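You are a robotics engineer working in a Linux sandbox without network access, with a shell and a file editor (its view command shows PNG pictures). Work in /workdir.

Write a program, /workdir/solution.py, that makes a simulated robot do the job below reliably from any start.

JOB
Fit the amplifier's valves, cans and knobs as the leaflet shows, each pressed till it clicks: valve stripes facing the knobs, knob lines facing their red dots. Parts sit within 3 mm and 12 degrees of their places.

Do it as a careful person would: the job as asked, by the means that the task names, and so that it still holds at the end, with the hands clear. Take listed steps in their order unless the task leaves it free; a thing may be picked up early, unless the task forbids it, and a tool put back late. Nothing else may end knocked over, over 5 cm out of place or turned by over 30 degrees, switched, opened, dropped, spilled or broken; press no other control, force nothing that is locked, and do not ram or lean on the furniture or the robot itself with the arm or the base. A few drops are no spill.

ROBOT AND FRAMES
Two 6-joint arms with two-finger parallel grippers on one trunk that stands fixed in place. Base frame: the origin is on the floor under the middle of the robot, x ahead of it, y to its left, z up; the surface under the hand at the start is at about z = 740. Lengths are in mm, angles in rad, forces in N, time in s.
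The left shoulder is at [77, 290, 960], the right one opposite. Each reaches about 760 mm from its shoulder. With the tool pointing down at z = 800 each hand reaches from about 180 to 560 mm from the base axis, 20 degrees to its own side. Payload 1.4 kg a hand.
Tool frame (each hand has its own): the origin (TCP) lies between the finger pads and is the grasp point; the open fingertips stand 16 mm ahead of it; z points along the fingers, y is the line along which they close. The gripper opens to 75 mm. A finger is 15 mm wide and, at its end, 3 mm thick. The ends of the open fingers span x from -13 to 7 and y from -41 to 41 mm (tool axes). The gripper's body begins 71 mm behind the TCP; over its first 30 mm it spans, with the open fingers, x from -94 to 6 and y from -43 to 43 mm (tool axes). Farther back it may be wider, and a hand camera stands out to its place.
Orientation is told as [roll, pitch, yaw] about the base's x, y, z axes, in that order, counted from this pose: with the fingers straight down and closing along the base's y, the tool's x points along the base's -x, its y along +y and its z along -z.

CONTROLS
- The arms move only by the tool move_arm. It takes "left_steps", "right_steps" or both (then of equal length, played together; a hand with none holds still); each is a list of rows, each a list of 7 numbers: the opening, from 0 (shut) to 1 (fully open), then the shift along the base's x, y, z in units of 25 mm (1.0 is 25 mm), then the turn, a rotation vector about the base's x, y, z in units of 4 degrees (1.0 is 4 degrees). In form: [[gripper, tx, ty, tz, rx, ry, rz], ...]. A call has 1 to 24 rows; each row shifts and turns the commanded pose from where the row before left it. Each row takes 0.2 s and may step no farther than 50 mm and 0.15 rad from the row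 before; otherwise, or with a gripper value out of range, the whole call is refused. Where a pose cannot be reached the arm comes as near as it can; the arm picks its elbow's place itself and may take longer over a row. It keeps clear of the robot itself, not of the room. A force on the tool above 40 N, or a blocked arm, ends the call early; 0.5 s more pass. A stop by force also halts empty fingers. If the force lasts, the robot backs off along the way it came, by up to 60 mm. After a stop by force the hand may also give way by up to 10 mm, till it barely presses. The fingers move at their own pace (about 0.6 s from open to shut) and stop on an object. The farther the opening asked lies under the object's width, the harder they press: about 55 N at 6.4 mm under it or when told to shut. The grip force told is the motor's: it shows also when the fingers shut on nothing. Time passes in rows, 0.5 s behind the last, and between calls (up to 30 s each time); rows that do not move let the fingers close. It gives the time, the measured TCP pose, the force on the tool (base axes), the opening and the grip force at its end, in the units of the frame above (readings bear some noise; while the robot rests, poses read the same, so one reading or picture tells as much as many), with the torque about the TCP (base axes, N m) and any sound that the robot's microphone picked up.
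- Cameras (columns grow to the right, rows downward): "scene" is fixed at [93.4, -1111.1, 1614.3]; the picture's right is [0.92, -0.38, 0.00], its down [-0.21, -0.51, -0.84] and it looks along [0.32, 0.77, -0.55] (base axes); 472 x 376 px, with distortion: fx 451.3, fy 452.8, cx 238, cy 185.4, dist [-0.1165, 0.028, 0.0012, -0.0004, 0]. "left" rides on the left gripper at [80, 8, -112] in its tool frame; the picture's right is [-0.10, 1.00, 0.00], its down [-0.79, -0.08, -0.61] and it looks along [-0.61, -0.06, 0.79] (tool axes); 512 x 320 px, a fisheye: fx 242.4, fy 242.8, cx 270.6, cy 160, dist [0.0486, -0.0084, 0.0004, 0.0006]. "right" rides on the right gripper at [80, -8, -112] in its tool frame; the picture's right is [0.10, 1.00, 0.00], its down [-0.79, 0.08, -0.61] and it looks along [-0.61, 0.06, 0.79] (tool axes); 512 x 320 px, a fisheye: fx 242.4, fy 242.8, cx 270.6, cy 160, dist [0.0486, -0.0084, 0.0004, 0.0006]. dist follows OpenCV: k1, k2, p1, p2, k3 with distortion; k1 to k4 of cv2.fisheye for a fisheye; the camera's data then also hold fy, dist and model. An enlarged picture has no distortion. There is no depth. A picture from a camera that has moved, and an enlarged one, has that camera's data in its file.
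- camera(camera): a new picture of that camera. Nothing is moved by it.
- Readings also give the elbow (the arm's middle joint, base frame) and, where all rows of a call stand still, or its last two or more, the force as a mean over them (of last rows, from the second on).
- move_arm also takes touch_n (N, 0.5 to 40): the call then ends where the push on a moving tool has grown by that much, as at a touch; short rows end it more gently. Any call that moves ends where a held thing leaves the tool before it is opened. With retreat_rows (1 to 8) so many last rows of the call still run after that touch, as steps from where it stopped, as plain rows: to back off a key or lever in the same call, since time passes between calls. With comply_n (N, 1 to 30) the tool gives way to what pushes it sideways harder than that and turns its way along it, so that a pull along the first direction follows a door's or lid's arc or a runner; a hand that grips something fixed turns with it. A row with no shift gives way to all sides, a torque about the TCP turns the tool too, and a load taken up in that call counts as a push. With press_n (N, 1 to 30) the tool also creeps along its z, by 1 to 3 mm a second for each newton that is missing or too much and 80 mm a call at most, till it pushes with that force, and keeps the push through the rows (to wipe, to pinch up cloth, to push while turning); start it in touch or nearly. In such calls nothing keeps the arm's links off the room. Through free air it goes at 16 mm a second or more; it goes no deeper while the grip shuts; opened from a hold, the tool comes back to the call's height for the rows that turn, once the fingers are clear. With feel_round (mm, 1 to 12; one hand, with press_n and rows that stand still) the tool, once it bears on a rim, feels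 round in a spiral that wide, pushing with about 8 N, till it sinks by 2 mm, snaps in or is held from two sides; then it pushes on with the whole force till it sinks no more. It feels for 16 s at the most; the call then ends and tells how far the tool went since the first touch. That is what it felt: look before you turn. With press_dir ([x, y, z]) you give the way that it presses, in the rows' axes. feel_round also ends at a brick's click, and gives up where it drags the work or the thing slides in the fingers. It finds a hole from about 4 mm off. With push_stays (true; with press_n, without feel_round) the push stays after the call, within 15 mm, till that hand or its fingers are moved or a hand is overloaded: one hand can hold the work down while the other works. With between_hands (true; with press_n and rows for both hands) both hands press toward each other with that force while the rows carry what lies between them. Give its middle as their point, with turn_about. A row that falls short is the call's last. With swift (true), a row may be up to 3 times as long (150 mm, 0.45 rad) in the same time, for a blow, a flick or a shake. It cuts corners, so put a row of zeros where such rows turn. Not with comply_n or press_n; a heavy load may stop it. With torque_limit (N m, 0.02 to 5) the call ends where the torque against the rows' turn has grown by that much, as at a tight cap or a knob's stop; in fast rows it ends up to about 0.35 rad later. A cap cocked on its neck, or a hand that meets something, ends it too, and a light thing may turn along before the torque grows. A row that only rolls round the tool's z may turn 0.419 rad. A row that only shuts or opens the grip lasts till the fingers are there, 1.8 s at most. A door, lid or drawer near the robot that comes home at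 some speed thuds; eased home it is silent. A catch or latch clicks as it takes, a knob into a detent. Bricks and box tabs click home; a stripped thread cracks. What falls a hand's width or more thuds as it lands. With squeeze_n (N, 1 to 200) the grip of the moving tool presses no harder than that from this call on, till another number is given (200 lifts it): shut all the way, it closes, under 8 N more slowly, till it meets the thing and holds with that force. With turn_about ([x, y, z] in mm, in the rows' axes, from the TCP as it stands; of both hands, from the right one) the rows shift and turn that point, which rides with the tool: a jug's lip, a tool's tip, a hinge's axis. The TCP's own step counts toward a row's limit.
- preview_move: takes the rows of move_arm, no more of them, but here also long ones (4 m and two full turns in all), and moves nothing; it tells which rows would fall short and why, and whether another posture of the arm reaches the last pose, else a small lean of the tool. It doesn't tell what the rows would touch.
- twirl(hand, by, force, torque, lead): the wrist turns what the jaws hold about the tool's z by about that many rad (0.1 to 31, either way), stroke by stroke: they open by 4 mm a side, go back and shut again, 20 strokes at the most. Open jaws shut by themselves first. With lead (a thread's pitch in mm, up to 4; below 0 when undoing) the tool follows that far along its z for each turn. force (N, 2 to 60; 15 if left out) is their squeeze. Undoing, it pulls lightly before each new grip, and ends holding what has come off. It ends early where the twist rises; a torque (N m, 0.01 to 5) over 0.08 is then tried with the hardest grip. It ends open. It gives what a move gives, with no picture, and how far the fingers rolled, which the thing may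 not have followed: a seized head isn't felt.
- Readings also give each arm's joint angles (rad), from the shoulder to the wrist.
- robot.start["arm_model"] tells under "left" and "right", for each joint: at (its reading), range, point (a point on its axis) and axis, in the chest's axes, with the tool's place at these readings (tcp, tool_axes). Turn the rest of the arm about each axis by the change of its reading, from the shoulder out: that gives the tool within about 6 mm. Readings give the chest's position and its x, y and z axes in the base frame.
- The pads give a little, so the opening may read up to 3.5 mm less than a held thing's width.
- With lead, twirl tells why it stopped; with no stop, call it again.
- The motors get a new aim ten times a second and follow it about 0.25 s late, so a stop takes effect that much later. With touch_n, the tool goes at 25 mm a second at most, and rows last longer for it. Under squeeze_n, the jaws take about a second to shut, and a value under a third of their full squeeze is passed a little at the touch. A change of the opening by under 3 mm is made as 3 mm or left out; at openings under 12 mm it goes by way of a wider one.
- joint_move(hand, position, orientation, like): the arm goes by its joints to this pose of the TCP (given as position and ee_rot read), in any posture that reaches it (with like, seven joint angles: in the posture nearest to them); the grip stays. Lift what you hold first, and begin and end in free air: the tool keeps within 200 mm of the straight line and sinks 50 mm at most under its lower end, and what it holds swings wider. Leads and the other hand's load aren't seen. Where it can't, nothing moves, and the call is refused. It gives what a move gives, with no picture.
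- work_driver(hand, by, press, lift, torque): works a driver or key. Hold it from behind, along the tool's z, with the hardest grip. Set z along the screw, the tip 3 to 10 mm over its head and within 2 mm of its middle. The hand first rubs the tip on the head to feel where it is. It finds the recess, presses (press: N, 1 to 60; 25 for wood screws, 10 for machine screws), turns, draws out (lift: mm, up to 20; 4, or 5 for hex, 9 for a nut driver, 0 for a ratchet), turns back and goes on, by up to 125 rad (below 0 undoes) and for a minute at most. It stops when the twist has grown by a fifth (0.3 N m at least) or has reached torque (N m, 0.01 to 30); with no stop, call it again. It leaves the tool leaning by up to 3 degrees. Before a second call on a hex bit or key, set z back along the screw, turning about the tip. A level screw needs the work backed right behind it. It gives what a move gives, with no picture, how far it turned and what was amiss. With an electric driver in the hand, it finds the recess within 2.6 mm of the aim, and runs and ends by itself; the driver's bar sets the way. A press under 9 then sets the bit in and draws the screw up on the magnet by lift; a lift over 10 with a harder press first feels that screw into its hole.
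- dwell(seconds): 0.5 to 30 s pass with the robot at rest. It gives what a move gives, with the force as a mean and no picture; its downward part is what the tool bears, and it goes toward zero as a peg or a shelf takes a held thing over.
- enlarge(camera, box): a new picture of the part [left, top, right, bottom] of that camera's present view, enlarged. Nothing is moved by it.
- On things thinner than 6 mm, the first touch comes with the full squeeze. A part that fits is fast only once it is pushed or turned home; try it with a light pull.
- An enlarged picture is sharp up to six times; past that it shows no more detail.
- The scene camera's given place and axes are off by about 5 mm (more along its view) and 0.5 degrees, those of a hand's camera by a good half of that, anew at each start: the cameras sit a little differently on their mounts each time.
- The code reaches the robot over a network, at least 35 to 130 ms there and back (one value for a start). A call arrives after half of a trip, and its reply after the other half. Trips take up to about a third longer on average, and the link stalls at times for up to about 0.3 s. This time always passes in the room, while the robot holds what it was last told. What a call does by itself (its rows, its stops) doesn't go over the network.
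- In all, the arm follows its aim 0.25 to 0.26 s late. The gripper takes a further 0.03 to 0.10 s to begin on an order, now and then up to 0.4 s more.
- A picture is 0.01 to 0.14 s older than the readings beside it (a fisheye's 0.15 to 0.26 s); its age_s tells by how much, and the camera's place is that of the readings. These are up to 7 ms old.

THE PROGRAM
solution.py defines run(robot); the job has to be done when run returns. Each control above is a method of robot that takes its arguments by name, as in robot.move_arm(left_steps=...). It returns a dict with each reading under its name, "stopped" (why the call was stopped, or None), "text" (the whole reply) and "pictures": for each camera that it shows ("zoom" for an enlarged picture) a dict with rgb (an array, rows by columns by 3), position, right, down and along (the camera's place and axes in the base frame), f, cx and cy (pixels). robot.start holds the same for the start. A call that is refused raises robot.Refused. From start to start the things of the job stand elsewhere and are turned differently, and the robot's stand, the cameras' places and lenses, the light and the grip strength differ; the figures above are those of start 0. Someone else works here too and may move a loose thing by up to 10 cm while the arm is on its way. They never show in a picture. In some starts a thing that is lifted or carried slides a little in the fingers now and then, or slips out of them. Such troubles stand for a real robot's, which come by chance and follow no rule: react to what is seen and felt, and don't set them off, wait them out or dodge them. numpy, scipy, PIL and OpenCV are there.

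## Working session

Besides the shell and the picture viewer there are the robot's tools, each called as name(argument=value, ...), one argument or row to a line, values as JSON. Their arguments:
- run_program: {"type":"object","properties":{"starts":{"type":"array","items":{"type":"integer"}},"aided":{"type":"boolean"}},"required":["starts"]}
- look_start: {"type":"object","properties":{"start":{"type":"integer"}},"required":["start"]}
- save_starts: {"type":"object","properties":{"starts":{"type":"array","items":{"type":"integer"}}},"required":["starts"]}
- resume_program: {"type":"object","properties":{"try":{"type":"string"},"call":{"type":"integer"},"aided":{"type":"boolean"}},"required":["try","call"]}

Start 0 reads:
time: 0.0
left_position: [308.5, 127.2, 991.5]
left_ee_rot: [-0.009, -0.003, -0.002]
left_ft_force: [-0.5, -0.1, -0.7]
left_wrist_torque: [-0.02, 0.0, 0.0]
left_gripper_width: 75.1
left_gripper_force: 0.1
left_joint angles: [0.531, 0.255, 0.0, 1.491, 1.389, 1.566, 0.529]
left_elbow: [134.9, 256.0, 1215.2]
right_position: [303.0, -138.1, 991.0]
right_ee_rot: [0.005, 0.0, 0.004]
right_ft_force: [0.5, 0.2, 0.0]
right_wrist_torque: [0.0, 0.01, 0.01]
right_gripper_width: 75.1
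right_gripper_force: 0.0
right_joint angles: [0.511, 0.218, 0.0, 1.539, 1.382, 1.567, 0.508]
right_elbow: [126.9, -262.1, 1217.9]
chest position: [0.1, 0.1, 959.8]
chest axes: [[1.0, 0.0004, 0.0], [-0.0004, 1.0, 0.0], [0.0, 0.0, 1.0]]
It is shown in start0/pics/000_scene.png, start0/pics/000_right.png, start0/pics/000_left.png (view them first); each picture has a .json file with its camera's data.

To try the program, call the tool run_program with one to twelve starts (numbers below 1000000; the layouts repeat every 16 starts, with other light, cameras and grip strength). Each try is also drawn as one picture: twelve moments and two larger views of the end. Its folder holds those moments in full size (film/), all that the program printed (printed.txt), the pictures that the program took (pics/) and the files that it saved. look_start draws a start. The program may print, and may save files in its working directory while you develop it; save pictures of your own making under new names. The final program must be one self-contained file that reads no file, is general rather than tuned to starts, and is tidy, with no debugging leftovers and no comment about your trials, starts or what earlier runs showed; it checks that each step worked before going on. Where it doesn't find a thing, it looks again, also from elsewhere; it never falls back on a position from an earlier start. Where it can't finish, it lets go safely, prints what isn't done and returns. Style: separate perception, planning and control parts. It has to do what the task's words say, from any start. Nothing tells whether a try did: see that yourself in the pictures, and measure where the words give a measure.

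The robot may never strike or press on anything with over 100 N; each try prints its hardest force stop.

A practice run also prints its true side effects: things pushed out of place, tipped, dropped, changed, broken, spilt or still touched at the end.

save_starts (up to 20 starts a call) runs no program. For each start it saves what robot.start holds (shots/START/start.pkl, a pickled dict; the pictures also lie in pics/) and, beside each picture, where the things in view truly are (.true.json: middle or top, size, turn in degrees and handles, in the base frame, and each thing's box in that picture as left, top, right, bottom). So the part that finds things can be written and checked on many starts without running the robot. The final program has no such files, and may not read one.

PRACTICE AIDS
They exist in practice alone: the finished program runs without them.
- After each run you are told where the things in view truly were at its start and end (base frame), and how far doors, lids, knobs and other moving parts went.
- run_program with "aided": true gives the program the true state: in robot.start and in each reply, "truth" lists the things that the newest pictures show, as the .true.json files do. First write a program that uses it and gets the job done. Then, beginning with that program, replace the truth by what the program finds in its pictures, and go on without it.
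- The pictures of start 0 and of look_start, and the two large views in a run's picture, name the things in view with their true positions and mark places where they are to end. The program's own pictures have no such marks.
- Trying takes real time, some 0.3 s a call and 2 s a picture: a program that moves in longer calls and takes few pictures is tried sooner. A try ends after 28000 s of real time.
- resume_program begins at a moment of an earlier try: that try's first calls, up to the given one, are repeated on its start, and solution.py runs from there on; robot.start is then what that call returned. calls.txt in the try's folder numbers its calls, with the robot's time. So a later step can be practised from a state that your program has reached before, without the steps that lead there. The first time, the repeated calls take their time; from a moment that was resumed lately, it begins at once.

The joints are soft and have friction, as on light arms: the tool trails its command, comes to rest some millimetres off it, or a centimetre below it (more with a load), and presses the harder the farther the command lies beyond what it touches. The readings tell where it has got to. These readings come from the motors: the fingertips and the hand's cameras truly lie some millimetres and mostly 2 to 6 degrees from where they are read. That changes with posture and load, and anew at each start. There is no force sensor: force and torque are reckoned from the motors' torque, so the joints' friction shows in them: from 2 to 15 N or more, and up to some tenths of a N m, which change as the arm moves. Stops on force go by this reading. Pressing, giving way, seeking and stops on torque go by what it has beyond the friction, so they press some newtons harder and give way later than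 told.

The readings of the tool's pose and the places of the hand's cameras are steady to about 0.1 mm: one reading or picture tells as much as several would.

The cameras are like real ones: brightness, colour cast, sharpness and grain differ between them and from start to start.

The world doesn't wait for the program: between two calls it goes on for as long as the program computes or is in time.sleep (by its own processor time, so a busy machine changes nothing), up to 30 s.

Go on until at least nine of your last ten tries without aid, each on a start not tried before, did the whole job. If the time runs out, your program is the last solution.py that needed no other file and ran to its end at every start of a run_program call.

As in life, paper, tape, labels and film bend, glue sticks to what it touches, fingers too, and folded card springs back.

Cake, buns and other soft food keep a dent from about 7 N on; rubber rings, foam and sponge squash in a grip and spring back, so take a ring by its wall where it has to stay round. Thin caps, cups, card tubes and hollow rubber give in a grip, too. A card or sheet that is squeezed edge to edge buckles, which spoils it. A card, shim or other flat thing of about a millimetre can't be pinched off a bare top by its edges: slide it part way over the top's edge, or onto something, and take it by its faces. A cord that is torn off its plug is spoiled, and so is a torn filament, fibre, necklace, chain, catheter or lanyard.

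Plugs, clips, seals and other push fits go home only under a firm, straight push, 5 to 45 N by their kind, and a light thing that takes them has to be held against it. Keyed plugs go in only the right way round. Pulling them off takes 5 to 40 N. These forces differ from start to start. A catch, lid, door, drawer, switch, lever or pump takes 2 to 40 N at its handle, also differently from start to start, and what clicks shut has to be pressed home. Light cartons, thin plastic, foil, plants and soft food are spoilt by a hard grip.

```bash
cd /workdir; ls -laR . | head -50; cat start0/pics/*.json; nproc; free -g; python3 -c "import cv2, scipy, numpy, sys; print(cv2.__version__, scipy.__version__, numpy.__version__, sys.version)"
```

```text
.:
total 16
drwxr-xr-x  4 agent agent 4096 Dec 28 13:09 .
drwxr-xr-x 22 root  root  4096 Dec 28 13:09 ..
drwxr-xr-x  2 agent agent 4096 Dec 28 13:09 pics
drwxr-xr-x  3 agent agent 4096 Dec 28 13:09 start0

./pics:
total 8
drwxr-xr-x 2 agent agent 4096 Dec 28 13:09 .
drwxr-xr-x 4 agent agent 4096 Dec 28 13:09 ..

./start0:
total 12
drwxr-xr-x 3 agent agent 4096 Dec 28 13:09 .
drwxr-xr-x 4 agent agent 4096 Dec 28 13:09 ..
drwxr-xr-x 2 agent agent 4096 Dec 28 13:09 pics

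./start0/pics:
total 744
drwxr-xr-x 2 agent agent   4096 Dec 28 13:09 .
drwxr-xr-x 3 agent agent   4096 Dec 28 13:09 ..
-rw-r--r-- 1 agent agent    273 Jan  1  1970 000_left.json
-rw-r--r-- 1 agent agent 247767 Jan  1  1970 000_left.png
-rw-r--r-- 1 agent agent    271 Jan  1  1970 000_right.json
-rw-r--r-- 1 agent agent 228581 Jan  1  1970 000_right.png
-rw-r--r-- 1 agent agent    275 Jan  1  1970 000_scene.json
-rw-r--r-- 1 agent agent 261955 Jan  1  1970 000_scene.png
{"position": [228.7, 135.3, 1102.8], "right": [0.0996, 0.995, -0.0079], "down": [0.7848, -0.0736, 0.6153], "along": [0.6117, -0.0675, -0.7883], "f": 242.4, "cx": 270.6, "cy": 160.0, "fy": 242.8, "dist": [0.0486, -0.0084, 0.0004, 0.0006], "model": "fisheye", "age_s": 0.233}{"position": [223.2, -146.6, 1102.4], "right": [-0.1002, 0.995, 0.005], "down": [0.7872, 0.0762, 0.6119], "along": [0.6085, 0.0653, -0.7909], "f": 242.4, "cx": 270.6, "cy": 160.0, "fy": 242.8, "dist": [0.0486, -0.0084, 0.0004, 0.0006], "model": "fisheye", "age_s": 0.236}{"position": [93.4, -1111.1, 1614.3], "right": [0.9237, -0.3831, 0.0], "down": [-0.2106, -0.5077, -0.8354], "along": [0.3201, 0.7717, -0.5496], "f": 451.3, "cx": 238.0, "cy": 185.4, "fy": 452.8, "dist": [-0.1165, 0.028, 0.0012, -0.0004, 0], "model": "radial", "age_s": 0.085}2
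               total        used        free      shared  buff/cache   available
Mem:               3           0           3           0           0           3
Swap:              0           0           0
4.12.0 1.16.1 2.3.5 3.13.15 (main, Aug  5 2026, 12:25:43) [GCC 15.3.0]
```

View /workdir/start0/pics/000_scene.png

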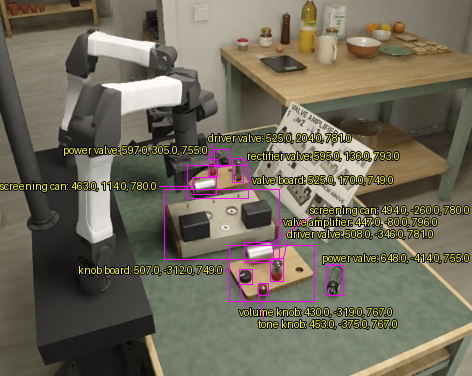

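View /workdir/start0/pics/000_right.png

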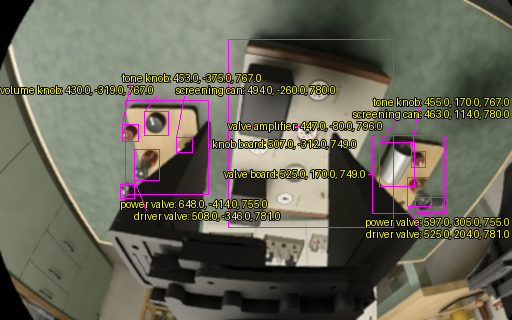

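View /workdir/start0/pics/000_left.png

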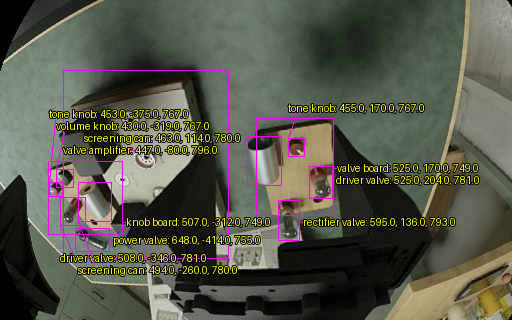

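save_starts(
  starts=[0,1,2,3,4,5,6,7,8,9,10,11,12,13,14,15],
)

```text
shots/0: start.pkl, pics/000_scene.true.json, pics/000_right.true.json, pics/000_left.true.json
shots/1: start.pkl, pics/000_scene.true.json, pics/000_right.true.json, pics/000_left.true.json
shots/2: start.pkl, pics/000_scene.true.json, pics/000_right.true.json, pics/000_left.true.json
shots/3: start.pkl, pics/000_scene.true.json, pics/000_right.true.json, pics/000_left.true.json
shots/4: start.pkl, pics/000_scene.true.json, pics/000_right.true.json, pics/000_left.true.json
shots/5: start.pkl, pics/000_scene.true.json, pics/000_right.true.json, pics/000_left.true.json
shots/6: start.pkl, pics/000_scene.true.json, pics/000_right.true.json, pics/000_left.true.json
shots/7: start.pkl, pics/000_scene.true.json, pics/000_right.true.json, pics/000_left.true.json
shots/8: start.pkl, pics/000_scene.true.json, pics/000_right.true.json, pics/000_left.true.json
shots/9: start.pkl, pics/000_scene.true.json, pics/000_right.true.json, pics/000_left.true.json
shots/10: start.pkl, pics/000_scene.true.json, pics/000_right.true.json, pics/000_left.true.json
shots/11: start.pkl, pics/000_scene.true.json, pics/000_right.true.json, pics/000_left.true.json
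shots/12: start.pkl, pics/000_scene.true.json, pics/000_right.true.json, pics/000_left.true.json
shots/13: start.pkl, pics/000_scene.true.json, pics/000_right.true.json, pics/000_left.true.json
shots/14: start.pkl, pics/000_scene.true.json, pics/000_right.true.json, pics/000_left.true.json
shots/15: start.pkl, pics/000_scene.true.json, pics/000_right.true.json, pics/000_left.true.json
```

```bash
cd /workdir; ls -R shots/0; cat shots/0/pics/000_scene.true.json; echo; python3 -c "
import pickle
d=pickle.load(open('shots/0/start.pkl','rb'))
for k,v in d.items():
    if k=='pictures':
        for c,p in v.items(): print(c,{a:(b if a!='rgb' else b.shape) for a,b in p.items()})
    else: print(k,':',v)
"
```

```text
shots/0:
pics
start.pkl

shots/0/pics:
000_left.json
000_left.png
000_left.true.json
000_right.json
000_right.png
000_right.true.json
000_scene.json
000_scene.png
000_scene.true.json
{"time_s": 0.0, "things": [{"name": "valve amplifier", "centre": [447.0, -80.0, 796.0], "size": [304.0, 202.0, 113.0], "yaw": 176.0, "tilt": 0, "foot_top_z": [740.0, 853.0], "box": [164, 189, 279, 259]}, {"name": "rectifier valve", "centre": [595.0, 136.0, 793.0], "size": [39.0, 39.0, 98.0], "yaw": -55.0, "tilt": 0, "foot_top_z": [744.0, 842.0], "box": [232, 158, 243, 182]}, {"name": "power valve", "centre": [597.0, 305.0, 755.0], "size": [30.0, 30.0, 100.0], "yaw": 179.0, "tilt": 90, "foot_top_z": [734.0, 776.0], "box": [214, 149, 229, 166]}, {"name": "power valve", "centre": [648.0, -414.0, 755.0], "size": [30.0, 30.0, 100.0], "yaw": -47.0, "tilt": 90, "foot_top_z": [738.0, 772.0], "box": [326, 265, 343, 295]}, {"name": "driver valve", "centre": [525.0, 204.0, 781.0], "size": [30.0, 30.0, 74.0], "yaw": -75.0, "tilt": 0, "foot_top_z": [744.0, 818.0], "box": [208, 159, 217, 176]}, {"name":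 "driver valve", "centre": [508.0, -346.0, 781.0], "size": [30.0, 30.0, 74.0], "yaw": -128.0, "tilt": 0, "foot_top_z": [744.0, 818.0], "box": [270, 258, 283, 281]}, {"name": "screening can", "centre": [463.0, 114.0, 780.0], "size": [44.0, 44.0, 69.0], "yaw": 116.0, "tilt": 90, "foot_top_z": [758.0, 802.0], "box": [193, 177, 216, 194]}, {"name": "screening can", "centre": [494.0, -260.0, 780.0], "size": [44.0, 44.0, 69.0], "yaw": -43.0, "tilt": 90, "foot_top_z": [758.0, 802.0], "box": [244, 242, 273, 262]}, {"name": "tone knob", "centre": [455.0, 170.0, 767.0], "size": [25.0, 25.0, 18.0], "yaw": -50.0, "tilt": 0, "foot_top_z": [758.0, 776.0]}, {"name": "volume knob", "centre": [430.0, -319.0, 767.0], "size": [34.0, 34.0, 18.0], "yaw": 99.0, "tilt": 0, "foot_top_z": [758.0, 776.0], "box": [239, 269, 252, 284]}, {"name": "tone knob", "centre": [453.0, -375.0, 767.0], "size": [25.0, 25.0, 18.0], "yaw": 175.0, "tilt": 0, "foot_top_z": [758.0, 776.0], "box": [258, 283, 268, 295]}, {"name": "valve board", "centre": [525.0, 170.0, 749.0], "size": [130.0, 200.0, 18.0], "yaw": -90.0, "tilt": 0, "foot_top_z": [740.0, 758.0], "box": [187, 165, 248, 198]}, {"name": "knob board", "centre": [507.0, -312.0, 749.0], "size": [130.0, 200.0, 18.0], "yaw": -88.0, "tilt": 0, "foot_top_z": [740.0, 758.0], "box": [229, 245, 314, 301]}]}
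stopped : None
text : time: 0.0
left_position: [308.5, 127.2, 991.5]
left_ee_rot: [-0.009, -0.003, -0.002]
left_ft_force: [-0.5, -0.1, -0.7]
left_wrist_torque: [-0.02, 0.0, 0.0]
left_gripper_width: 75.1
left_gripper_force: 0.1
left_joint angles: [0.531, 0.255, 0.0, 1.491, 1.389, 1.566, 0.529]
left_elbow: [134.9, 256.0, 1215.2]
right_position: [303.0, -138.1, 991.0]
right_ee_rot: [0.005, 0.0, 0.004]
right_ft_force: [0.5, 0.2, 0.0]
right_wrist_torque: [0.0, 0.01, 0.01]
right_gripper_width: 75.1
right_gripper_force: 0.0
right_joint angles: [0.511, 0.218, 0.0, 1.539, 1.382, 1.567, 0.508]
right_elbow: [126.9, -262.1, 1217.9]
chest position: [0.1, 0.1, 959.8]
chest axes: [[1.0, 0.0004, 0.0], [-0.0004, 1.0, 0.0], [0.0, 0.0, 1.0]]
time : 0.0
left_position : [308.5, 127.2, 991.5]
left_ee_rot : [-0.009, -0.003, -0.002]
left_ft_force : [-0.5, -0.1, -0.7]
left_wrist_torque : [-0.02, 0.0, 0.0]
left_gripper_width : 75.1
left_gripper_force : 0.1
left_joint angles : [0.531, 0.255, 0.0, 1.491, 1.389, 1.566, 0.529]
left_elbow : [134.9, 256.0, 1215.2]
right_position : [303.0, -138.1, 991.0]
right_ee_rot : [0.005, 0.0, 0.004]
right_ft_force : [0.5, 0.2, 0.0]
right_wrist_torque : [0.0, 0.01, 0.01]
right_gripper_width : 75.1
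right_gripper_force : 0.0
right_joint angles : [0.511, 0.218, 0.0, 1.539, 1.382, 1.567, 0.508]
right_elbow : [126.9, -262.1, 1217.9]
chest position : [0.1, 0.1, 959.8]
chest axes : [[1.0, 0.0004, 0.0], [-0.0004, 1.0, 0.0], [0.0, 0.0, 1.0]]
scene {'position': array([   93.4, -1111.1,  1614.3]), 'right': array([ 0.9237, -0.3831,  0.    ]), 'down': array([-0.2106, -0.5077, -0.8354]), 'along': array([ 0.3201,  0.7717, -0.5496]), 'f': 451.3, 'cx': 238.0, 'cy': 185.4, 'fy': 452.8, 'dist': array([-0.1165,  0.028 ,  0.0012, -0.0004,  0.    ]), 'model': 'radial', 'age_s': 0.085, 'rgb': (376, 472, 3)}
right {'position': array([ 223.2, -146.6, 1102.4]), 'right': array([-0.1002,  0.995 ,  0.005 ]), 'down': array([0.7872, 0.0762, 0.6119]), 'along': array([ 0.6085,  0.0653, -0.7909]), 'f': 242.4, 'cx': 270.6, 'cy': 160.0, 'fy': 242.8, 'dist': array([ 0.0486, -0.0084,  0.0004,  0.0006]), 'model': 'fisheye', 'age_s': 0.236, 'rgb': (320, 512, 3)}
left {'position': array([ 228.7,  135.3, 1102.8]), 'right': array([ 0.0996,  0.995 , -0.0079]), 'down': array([ 0.7848, -0.0736,  0.6153]), 'along': array([ 0.6117, -0.0675, -0.7883]), 'f': 242.4, 'cx': 270.6, 'cy': 160.0, 'fy': 242.8, 'dist': array([ 0.0486, -0.0084,  0.0004,  0.0006]), 'model': 'fisheye', 'age_s': 0.233, 'rgb': (320, 512, 3)}
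arm_model : {'left': {'at': [0.5311, 0.25534, 0.0, 1.49051, 1.38841, 1.56539, 0.52936], 'range': [[-2.58309, 3.01942], [-1.53589, 2.05949], [0.0, 0.0], [0.03491, 3.05433], [-1.53589, 1.53589], [0.03491, 3.10669], [-2.05949, 2.05949]], 'point': [[60.0, 300.0, -40.9], [77.2, 289.8, 0.0], [77.2, 289.8, 0.0], [134.7, 256.1, 255.4], [351.8, 128.6, 271.8], [386.3, 108.3, 198.1], [352.4, 128.0, 162.5]], 'axis': [[0.0, 0.0, -1.0], [0.5065, 0.8622, 0.0], [0.0, 0.0, 0.0], [0.5065, 0.8622, 0.0], [0.5065, 0.8622, 0.0], [0.8622, -0.5065, 0.0073], [-0.0035, 0.0084, 1.0]], 'slides': [False, False, False, False, False, False, False], 'tcp': [308.8, 127.0, 31.4], 'tool_axes': [[-1.0, 0.0018, -0.0035], [0.0018, 1.0, -0.0084], [0.0035, -0.0084, -1.0]]}, 'right': {'at': [0.51103, 0.21817, 0.0, 1.53921, 1.38213, 1.56643, 0.50807], 'range': [[-2.58309, 3.01942], [-1.53589, 2.05949], [0.0, 0.0], [0.03491, 3.05433], [-1.53589, 1.53589], [0.03491, 3.10669], [-2.05949, 2.05949]], 'point': [[60.0, -300.0, -40.9], [77.4, -290.2, 0.0], [77.4, -290.2, 0.0], [127.3, -262.2, 257.7], [347.0, -139.0, 271.3], [381.6, -119.7, 197.3], [347.1, -138.8, 162.0]], 'axis': [[0.0, 0.0, 1.0], [-0.4891, 0.8722, 0.0], [0.0, 0.0, 0.0], [-0.4891, 0.8722, 0.0], [-0.4891, 0.8722, 0.0], [-0.8722, -0.4891, -0.0022], [-0.0002, 0.0048, -1.0]], 'slides': [False, False, False, False, False, False, False], 'tcp': [303.1, -138.3, 31.0], 'tool_axes': [[-1.0, -0.0031, 0.0002], [-0.0031, 1.0, 0.0048], [-0.0002, 0.0048, -1.0]]}}
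```

```bash
cd /workdir; mkdir -p dev view; cat > dev/mont.py <<'E'
import pickle, numpy as np, cv2
ims=[]
for s in range(16):
    d=pickle.load(open(f'shots/{s}/start.pkl','rb'))
    im=d['scene']['rgb'].copy(); cv2.putText(im,str(s),(5,25),0,1,(255,255,0),2)
    ims.append(im)
for k in range(4):
    a=ims[4*k:4*k+4]
    m=np.vstack([np.hstack(a[:2]),np.hstack(a[2:])])
    m=cv2.resize(m,None,fx=1.6,fy=1.6,interpolation=cv2.INTER_CUBIC)
    cv2.imwrite(f'view/scenes{k}.png',m[...,::-1])
E
python3 dev/mont.py; python3 - <<'E'
import json
for s in range(16):
    T={}
    th=[]
    for c in ('scene','left','right'):
        for t in json.load(open(f'/workdir/shots/{s}/pics/000_{c}.true.json'))['things']:
            k=(t['name'],tuple(t['centre']))
            if k not in T: T[k]=t
    print('---',s)
    for k,t in sorted(T.items()): print('  ',t['name'],t['centre'],t['size'],t['yaw'],t['tilt'],{a:b for a,b in t.items() if a not in('name','centre','size','yaw','tilt','box','foot_top_z')})
E
```

```text
--- 0
   driver valve [508.0, -346.0, 781.0] [30.0, 30.0, 74.0] -128.0 0 {}
   driver valve [525.0, 204.0, 781.0] [30.0, 30.0, 74.0] -75.0 0 {}
   knob board [507.0, -312.0, 749.0] [130.0, 200.0, 18.0] -88.0 0 {}
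   power valve [597.0, 305.0, 755.0] [30.0, 30.0, 100.0] 179.0 90 {}
   power valve [648.0, -414.0, 755.0] [30.0, 30.0, 100.0] -47.0 90 {}
   rectifier valve [595.0, 136.0, 793.0] [39.0, 39.0, 98.0] -55.0 0 {}
   screening can [463.0, 114.0, 780.0] [44.0, 44.0, 69.0] 116.0 90 {}
   screening can [494.0, -260.0, 780.0] [44.0, 44.0, 69.0] -43.0 90 {}
   tone knob [453.0, -375.0, 767.0] [25.0, 25.0, 18.0] 175.0 0 {}
   tone knob [455.0, 170.0, 767.0] [25.0, 25.0, 18.0] -50.0 0 {}
   valve amplifier [447.0, -80.0, 796.0] [304.0, 202.0, 113.0] 176.0 0 {}
   valve board [525.0, 170.0, 749.0] [130.0, 200.0, 18.0] -90.0 0 {}
   volume knob [430.0, -319.0, 767.0] [34.0, 34.0, 18.0] 99.0 0 {}
--- 1
   driver valve [506.0, -365.0, 755.0] [30.0, 30.0, 74.0] -87.0 92 {}
   driver valve [525.0, 304.0, 781.0] [30.0, 30.0, 74.0] -75.0 0 {}
   knob board [525.0, -230.0, 749.0] [130.0, 200.0, 18.0] -90.0 0 {}
   power valve [383.0, 405.0, 755.0] [30.0, 30.0, 100.0] 178.0 90 {}
   power valve [632.0, -310.0, 755.0] [30.0, 30.0, 100.0] -5.0 90 {}
   rectifier valve [648.0, 225.0, 759.0] [39.0, 39.0, 98.0] 91.0 84 {}
   screening can [525.0, -196.0, 792.0] [44.0, 44.0, 69.0] -90.0 0 {}
   screening can [525.0, 236.0, 792.0] [44.0, 44.0, 69.0] -90.0 0 {}
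   tone knob [443.0, 240.0, 767.0] [25.0, 25.0, 18.0] -120.0 0 {}
   tone knob [455.0, -264.0, 767.0] [25.0, 25.0, 18.0] -35.0 0 {}
   valve amplifier [523.0, 10.0, 796.0] [304.0, 202.0, 113.0] -87.0 0 {}
   valve board [525.0, 270.0, 749.0] [130.0, 200.0, 18.0] -90.0 0 {}
   volume knob [455.0, -196.0, 767.0] [34.0, 34.0, 18.0] -120.0 0 {}
--- 2
   driver valve [497.0, 270.0, 781.0] [30.0, 30.0, 74.0] -86.0 0 {}
   driver valve [503.0, -306.0, 781.0] [30.0, 30.0, 74.0] -134.0 0 {}
   knob board [506.0, -273.0, 749.0] [130.0, 200.0, 18.0] -94.0 0 {}
   power valve [566.0, 256.0, 794.0] [30.0, 30.0, 100.0] -121.0 0 {}
   power valve [696.0, -375.0, 755.0] [30.0, 30.0, 100.0] -78.0 90 {}
   rectifier valve [660.0, 191.0, 759.0] [39.0, 39.0, 98.0] 124.0 84 {}
   screening can [503.0, 193.0, 780.0] [44.0, 44.0, 69.0] -105.0 90 {}
   screening can [688.0, -238.0, 762.0] [44.0, 44.0, 69.0] 1.0 90 {}
   tone knob [345.0, -314.0, 749.0] [25.0, 25.0, 18.0] -178.0 180 {}
   tone knob [426.0, 222.0, 767.0] [25.0, 25.0, 18.0] -116.0 0 {}
   valve amplifier [441.0, 1.0, 796.0] [304.0, 202.0, 113.0] -3.0 0 {}
   valve board [491.0, 237.0, 749.0] [130.0, 200.0, 18.0] -101.0 0 {}
   volume knob [558.0, -173.0, 749.0] [34.0, 34.0, 18.0] 139.0 180 {}
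--- 3
   driver valve [368.0, 356.0, 755.0] [30.0, 30.0, 74.0] -77.0 92 {}
   driver valve [559.0, -221.0, 781.0] [30.0, 30.0, 74.0] -129.0 0 {}
   knob board [559.0, -187.0, 749.0] [130.0, 200.0, 18.0] -89.0 0 {}
   power valve [592.0, 361.0, 794.0] [30.0, 30.0, 100.0] -107.0 0 {}
   power valve [629.0, -220.0, 794.0] [30.0, 30.0, 100.0] -39.0 0 {}
   rectifier valve [644.0, 299.0, 759.0] [39.0, 39.0, 98.0] 116.0 84 {}
   screening can [467.0, -145.0, 779.0] [44.0, 44.0, 69.0] -18.0 90 {}
   screening can [509.0, 322.0, 780.0] [44.0, 44.0, 69.0] 109.0 90 {}
   tone knob [438.0, 272.0, 767.0] [25.0, 25.0, 18.0] -75.0 0 {}
   tone knob [464.0, -229.0, 767.0] [25.0, 25.0, 18.0] 76.0 0 {}
   valve amplifier [462.0, 79.0, 796.0] [304.0, 202.0, 113.0] -87.0 0 {}
   valve board [524.0, 323.0, 749.0] [130.0, 200.0, 18.0] -87.0 0 {}
   volume knob [636.0, -143.0, 767.0] [34.0, 34.0, 18.0] 95.0 0 {}
--- 4
   driver valve [363.0, -212.0, 755.0] [30.0, 30.0, 74.0] -95.0 92 {}
   driver valve [394.0, 347.0, 755.0] [30.0, 30.0, 74.0] 151.0 92 {}
   knob board [522.0, -227.0, 749.0] [130.0, 200.0, 18.0] -90.0 0 {}
   power valve [591.0, -261.0, 794.0] [30.0, 30.0, 100.0] -40.0 0 {}
   power valve [595.0, 304.0, 794.0] [30.0, 30.0, 100.0] -110.0 0 {}
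   rectifier valve [646.0, 296.0, 758.0] [39.0, 39.0, 98.0] 163.0 85 {}
   screening can [525.0, 236.0, 792.0] [44.0, 44.0, 69.0] -90.0 0 {}
   screening can [548.0, -177.0, 780.0] [44.0, 44.0, 69.0] -126.0 90 {}
   tone knob [411.0, 238.0, 749.0] [25.0, 25.0, 18.0] -98.0 0 {}
   tone knob [442.0, -339.0, 749.0] [25.0, 25.0, 18.0] 89.0 180 {}
   valve amplifier [448.0, 38.0, 796.0] [304.0, 202.0, 113.0] -4.0 0 {}
   valve board [525.0, 270.0, 749.0] [130.0, 200.0, 18.0] -90.0 0 {}
   volume knob [612.0, -150.0, 758.0] [34.0, 34.0, 18.0] -180.0 47 {}
--- 5
   driver valve [519.0, 272.0, 781.0] [30.0, 30.0, 74.0] -93.0 0 {}
   driver valve [545.0, -403.0, 755.0] [30.0, 30.0, 74.0] -178.0 92 {}
   knob board [525.0, -280.0, 749.0] [130.0, 200.0, 18.0] -90.0 0 {}
   power valve [356.0, -257.0, 755.0] [30.0, 30.0, 100.0] -89.0 90 {}
   power valve [585.0, 251.0, 794.0] [30.0, 30.0, 100.0] -128.0 0 {}
   rectifier valve [564.0, 186.0, 793.0] [39.0, 39.0, 98.0] -73.0 0 {}
   screening can [427.0, 228.0, 780.0] [44.0, 44.0, 69.0] -103.0 90 {}
   screening can [525.0, -246.0, 792.0] [44.0, 44.0, 69.0] -90.0 0 {}
   tone knob [445.0, 287.0, 767.0] [25.0, 25.0, 18.0] -69.0 0 {}
   tone knob [471.0, -402.0, 749.0] [25.0, 25.0, 18.0] -96.0 180 {}
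   valve amplifier [496.0, 12.0, 796.0] [304.0, 202.0, 113.0] 173.0 0 {}
   valve board [508.0, 240.0, 749.0] [130.0, 200.0, 18.0] -108.0 0 {}
   volume knob [582.0, -255.0, 767.0] [34.0, 34.0, 18.0] -96.0 0 {}
--- 6
   driver valve [526.0, -376.0, 781.0] [30.0, 30.0, 74.0] -125.0 0 {}
   driver valve [542.0, 217.0, 781.0] [30.0, 30.0, 74.0] -83.0 0 {}
   knob board [523.0, -342.0, 749.0] [130.0, 200.0, 18.0] -85.0 0 {}
   power valve [596.0, -370.0, 794.0] [30.0, 30.0, 100.0] -35.0 0 {}
   power valve [626.0, 313.0, 755.0] [30.0, 30.0, 100.0] -18.0 90 {}
   rectifier valve [602.0, 140.0, 793.0] [39.0, 39.0, 98.0] -63.0 0 {}
   screening can [456.0, -345.0, 780.0] [44.0, 44.0, 69.0] 19.0 90 {}
   screening can [512.0, 137.0, 780.0] [44.0, 44.0, 69.0] -24.0 90 {}
   tone knob [433.0, -405.0, 767.0] [25.0, 25.0, 18.0] -27.0 0 {}
   tone knob [479.0, 204.0, 767.0] [25.0, 25.0, 18.0] 142.0 0 {}
   valve amplifier [523.0, -87.0, 796.0] [304.0, 202.0, 113.0] -90.0 0 {}
   volume knob [575.0, -290.0, 767.0] [34.0, 34.0, 18.0] -71.0 0 {}
--- 7
   driver valve [524.0, -148.0, 781.0] [30.0, 30.0, 74.0] -132.0 0 {}
   driver valve [534.0, 442.0, 777.0] [30.0, 30.0, 74.0] -84.0 0 {}
   knob board [525.0, -114.0, 749.0] [130.0, 200.0, 18.0] -92.0 0 {}
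   power valve [546.0, 505.0, 755.0] [30.0, 30.0, 100.0] -55.0 90 {}
   power valve [674.0, -221.0, 755.0] [30.0, 30.0, 100.0] 104.0 90 {}
   rectifier valve [646.0, 359.0, 758.0] [39.0, 39.0, 98.0] -18.0 85 {}
   screening can [519.0, 317.0, 792.0] [44.0, 44.0, 69.0] -92.0 0 {}
   screening can [552.0, -11.0, 761.0] [44.0, 44.0, 69.0] 94.0 90 {}
   tone knob [381.0, 340.0, 749.0] [25.0, 25.0, 18.0] 141.0 180 {}
   tone knob [410.0, -166.0, 749.0] [25.0, 25.0, 18.0] 85.0 0 {}
   valve amplifier [443.0, 106.0, 796.0] [304.0, 202.0, 113.0] 3.0 0 {}
   valve board [521.0, 351.0, 749.0] [130.0, 200.0, 18.0] -92.0 0 {}
   volume knob [644.0, -81.0, 749.0] [34.0, 34.0, 18.0] -29.0 0 {}
--- 8
   driver valve [342.0, 347.0, 755.0] [30.0, 30.0, 74.0] -2.0 92 {}
   driver valve [525.0, -214.0, 781.0] [30.0, 30.0, 74.0] -130.0 0 {}
   knob board [525.0, -180.0, 749.0] [130.0, 200.0, 18.0] -90.0 0 {}
   power valve [358.0, -193.0, 755.0] [30.0, 30.0, 100.0] -91.0 91 {}
   power valve [453.0, 453.0, 755.0] [30.0, 30.0, 100.0] 91.0 90 {}
   rectifier valve [639.0, 252.0, 759.0] [39.0, 39.0, 98.0] 104.0 84 {}
   screening can [525.0, 286.0, 792.0] [44.0, 44.0, 69.0] -90.0 0 {}
   screening can [701.0, -142.0, 762.0] [44.0, 44.0, 69.0] -6.0 90 {}
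   tone knob [372.0, 259.0, 749.0] [25.0, 25.0, 18.0] 86.0 180 {}
   tone knob [443.0, -290.0, 752.0] [25.0, 25.0, 18.0] 44.0 87 {}
   valve amplifier [451.0, 36.0, 796.0] [304.0, 202.0, 113.0] 1.0 0 {}
   valve board [525.0, 320.0, 749.0] [130.0, 200.0, 18.0] -90.0 0 {}
   volume knob [435.0, -131.0, 767.0] [34.0, 34.0, 18.0] -36.0 0 {}
--- 9
   driver valve [512.0, 304.0, 755.0] [30.0, 30.0, 74.0] 108.0 92 {}
   driver valve [524.0, -325.0, 781.0] [30.0, 30.0, 74.0] -132.0 0 {}
   knob board [526.0, -291.0, 749.0] [130.0, 200.0, 18.0] -92.0 0 {}
   power valve [594.0, -328.0, 794.0] [30.0, 30.0, 100.0] -42.0 0 {}
   power valve [683.0, 260.0, 755.0] [30.0, 30.0, 100.0] 93.0 91 {}
   rectifier valve [586.0, 189.0, 793.0] [39.0, 39.0, 98.0] -52.0 0 {}
   screening can [486.0, 162.0, 780.0] [44.0, 44.0, 69.0] 84.0 90 {}
   screening can [695.0, -234.0, 762.0] [44.0, 44.0, 69.0] 16.0 90 {}
   tone knob [418.0, 230.0, 767.0] [25.0, 25.0, 18.0] -157.0 0 {}
   tone knob [440.0, -344.0, 767.0] [25.0, 25.0, 18.0] 69.0 0 {}
   valve amplifier [484.0, -32.0, 796.0] [304.0, 202.0, 113.0] -13.0 0 {}
   volume knob [373.0, -247.0, 749.0] [34.0, 34.0, 18.0] -168.0 180 {}
--- 10
   driver valve [525.0, -264.0, 781.0] [30.0, 30.0, 74.0] -130.0 0 {}
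   driver valve [525.0, 304.0, 781.0] [30.0, 30.0, 74.0] -75.0 0 {}
   knob board [525.0, -230.0, 749.0] [130.0, 200.0, 18.0] -90.0 0 {}
   power valve [595.0, -264.0, 794.0] [30.0, 30.0, 100.0] -40.0 0 {}
   power valve [742.0, 288.0, 755.0] [30.0, 30.0, 100.0] -26.0 90 {}
   rectifier valve [595.0, 236.0, 793.0] [39.0, 39.0, 98.0] -55.0 0 {}
   screening can [525.0, -196.0, 792.0] [44.0, 44.0, 69.0] -90.0 0 {}
   screening can [525.0, 236.0, 792.0] [44.0, 44.0, 69.0] -90.0 0 {}
   tone knob [455.0, -264.0, 767.0] [25.0, 25.0, 18.0] -35.0 0 {}
   tone knob [468.0, 157.0, 749.0] [25.0, 25.0, 18.0] 171.0 180 {}
   valve amplifier [465.0, 12.0, 796.0] [304.0, 202.0, 113.0] -24.0 0 {}
   volume knob [433.0, -210.0, 767.0] [34.0, 34.0, 18.0] -141.0 0 {}
--- 11
   driver valve [483.0, -397.0, 755.0] [30.0, 30.0, 74.0] -3.0 93 {}
   driver valve [525.0, 254.0, 781.0] [30.0, 30.0, 74.0] -75.0 0 {}
   knob board [522.0, -274.0, 749.0] [130.0, 200.0, 18.0] -90.0 0 {}
   power valve [592.0, -308.0, 794.0] [30.0, 30.0, 100.0] -40.0 0 {}
   power valve [595.0, 254.0, 794.0] [30.0, 30.0, 100.0] -110.0 0 {}
   rectifier valve [595.0, 186.0, 793.0] [39.0, 39.0, 98.0] -55.0 0 {}
   screening can [525.0, 186.0, 792.0] [44.0, 44.0, 69.0] -90.0 0 {}
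   screening can [608.0, -219.0, 780.0] [44.0, 44.0, 69.0] -84.0 90 {}
   tone knob [423.0, -321.0, 767.0] [25.0, 25.0, 18.0] -23.0 0 {}
   tone knob [435.0, 169.0, 767.0] [25.0, 25.0, 18.0] -70.0 0 {}
   valve amplifier [510.0, 17.0, 796.0] [304.0, 202.0, 113.0] -4.0 0 {}
   valve board [525.0, 220.0, 749.0] [130.0, 200.0, 18.0] -90.0 0 {}
   volume knob [537.0, -217.0, 767.0] [34.0, 34.0, 18.0] 83.0 0 {}
--- 12
   driver valve [463.0, 383.0, 755.0] [30.0, 30.0, 74.0] -165.0 92 {}
   driver valve [575.0, -264.0, 781.0] [30.0, 30.0, 74.0] -130.0 0 {}
   knob board [575.0, -230.0, 749.0] [130.0, 200.0, 18.0] -90.0 0 {}
   power valve [610.0, 331.0, 794.0] [30.0, 30.0, 100.0] -96.0 0 {}
   power valve [698.0, -313.0, 755.0] [30.0, 30.0, 100.0] 179.0 90 {}
   rectifier valve [697.0, 298.0, 758.0] [39.0, 39.0, 98.0] 161.0 85 {}
   screening can [536.0, 217.0, 780.0] [44.0, 44.0, 69.0] -127.0 90 {}
   screening can [605.0, -163.0, 780.0] [44.0, 44.0, 69.0] 91.0 90 {}
   tone knob [449.0, 221.0, 749.0] [25.0, 25.0, 18.0] -21.0 0 {}
   tone knob [475.0, -306.0, 749.0] [25.0, 25.0, 18.0] 42.0 0 {}
   valve amplifier [519.0, 29.0, 796.0] [304.0, 202.0, 113.0] -3.0 0 {}
   volume knob [509.0, -245.0, 767.0] [34.0, 34.0, 18.0] 62.0 0 {}
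--- 13
   driver valve [487.0, 352.0, 755.0] [30.0, 30.0, 74.0] -97.0 92 {}
   driver valve [494.0, -273.0, 781.0] [30.0, 30.0, 74.0] -133.0 0 {}
   knob board [496.0, -239.0, 749.0] [130.0, 200.0, 18.0] -93.0 0 {}
   power valve [599.0, 402.0, 755.0] [30.0, 30.0, 100.0] 178.0 91 {}
   power valve [678.0, -277.0, 755.0] [30.0, 30.0, 100.0] -140.0 90 {}
   rectifier valve [661.0, 197.0, 758.0] [39.0, 39.0, 98.0] 103.0 87 {}
   screening can [413.0, -205.0, 780.0] [44.0, 44.0, 69.0] -94.0 90 {}
   screening can [685.0, 258.0, 762.0] [44.0, 44.0, 69.0] -45.0 90 {}
   tone knob [372.0, -291.0, 752.0] [25.0, 25.0, 18.0] -83.0 90 {}
   tone knob [447.0, 228.0, 767.0] [25.0, 25.0, 18.0] -91.0 0 {}
   valve amplifier [432.0, 1.0, 796.0] [304.0, 202.0, 113.0] -15.0 0 {}
   valve board [525.0, 270.0, 749.0] [130.0, 200.0, 18.0] -90.0 0 {}
   volume knob [567.0, -193.0, 767.0] [34.0, 34.0, 18.0] 172.0 0 {}
--- 14
   driver valve [459.0, 490.0, 755.0] [30.0, 30.0, 74.0] -173.0 92 {}
   driver valve [536.0, -163.0, 781.0] [30.0, 30.0, 74.0] -125.0 0 {}
   knob board [533.0, -130.0, 749.0] [130.0, 200.0, 18.0] -85.0 0 {}
   power valve [606.0, -158.0, 794.0] [30.0, 30.0, 100.0] -35.0 0 {}
   power valve [675.0, 422.0, 759.0] [30.0, 30.0, 100.0] 99.0 84 {}
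   rectifier valve [595.0, 336.0, 793.0] [39.0, 39.0, 98.0] -55.0 0 {}
   screening can [525.0, 336.0, 792.0] [44.0, 44.0, 69.0] -91.0 0 {}
   screening can [581.0, -94.0, 780.0] [44.0, 44.0, 69.0] 44.0 90 {}
   tone knob [448.0, 394.0, 767.0] [25.0, 25.0, 18.0] 92.0 0 {}
   tone knob [457.0, -268.0, 752.0] [25.0, 25.0, 18.0] 124.0 90 {}
   valve amplifier [525.0, 120.0, 796.0] [304.0, 202.0, 113.0] -90.0 0 {}
   valve board [525.0, 370.0, 749.0] [130.0, 200.0, 18.0] -90.0 0 {}
   volume knob [454.0, -77.0, 767.0] [34.0, 34.0, 18.0] -87.0 0 {}
--- 15
   driver valve [470.0, 394.0, 755.0] [30.0, 30.0, 74.0] -72.0 92 {}
   driver valve [544.0, -209.0, 781.0] [30.0, 30.0, 74.0] -130.0 0 {}
   knob board [544.0, -175.0, 749.0] [130.0, 200.0, 18.0] -90.0 0 {}
   power valve [564.0, -314.0, 755.0] [30.0, 30.0, 100.0] 101.0 90 {}
   power valve [758.0, 339.0, 755.0] [30.0, 30.0, 100.0] -157.0 90 {}
   rectifier valve [709.0, 288.0, 758.0] [39.0, 39.0, 98.0] 125.0 85 {}
   screening can [480.0, 177.0, 779.0] [44.0, 44.0, 69.0] -97.0 143 {}
   screening can [512.0, -131.0, 780.0] [44.0, 44.0, 69.0] 71.0 90 {}
   tone knob [465.0, 320.0, 767.0] [25.0, 25.0, 18.0] -105.0 0 {}
   tone knob [474.0, -209.0, 767.0] [25.0, 25.0, 18.0] -35.0 0 {}
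   valve amplifier [490.0, 44.0, 796.0] [304.0, 202.0, 113.0] 7.0 0 {}
   valve board [549.0, 296.0, 749.0] [130.0, 200.0, 18.0] -97.0 0 {}
   volume knob [618.0, -128.0, 767.0] [34.0, 34.0, 18.0] -107.0 0 {}Traceback (most recent call last):
  File "/workdir/dev/mont.py", line 5, in <module>
    im=d['scene']['rgb'].copy(); cv2.putText(im,str(s),(5,25),0,1,(255,255,0),2)
       ~^^^^^^^^^
KeyError: 'scene'
```

View /workdir/view/scenes0.png

```text
The path /workdir/view/scenes0.png does not exist. Please provide a valid path.
```

```bash
cd /workdir; sed -i "s/d\['scene'\]/d['pictures']['scene']/" dev/mont.py; python3 dev/mont.py
```

```text
(no output)
```

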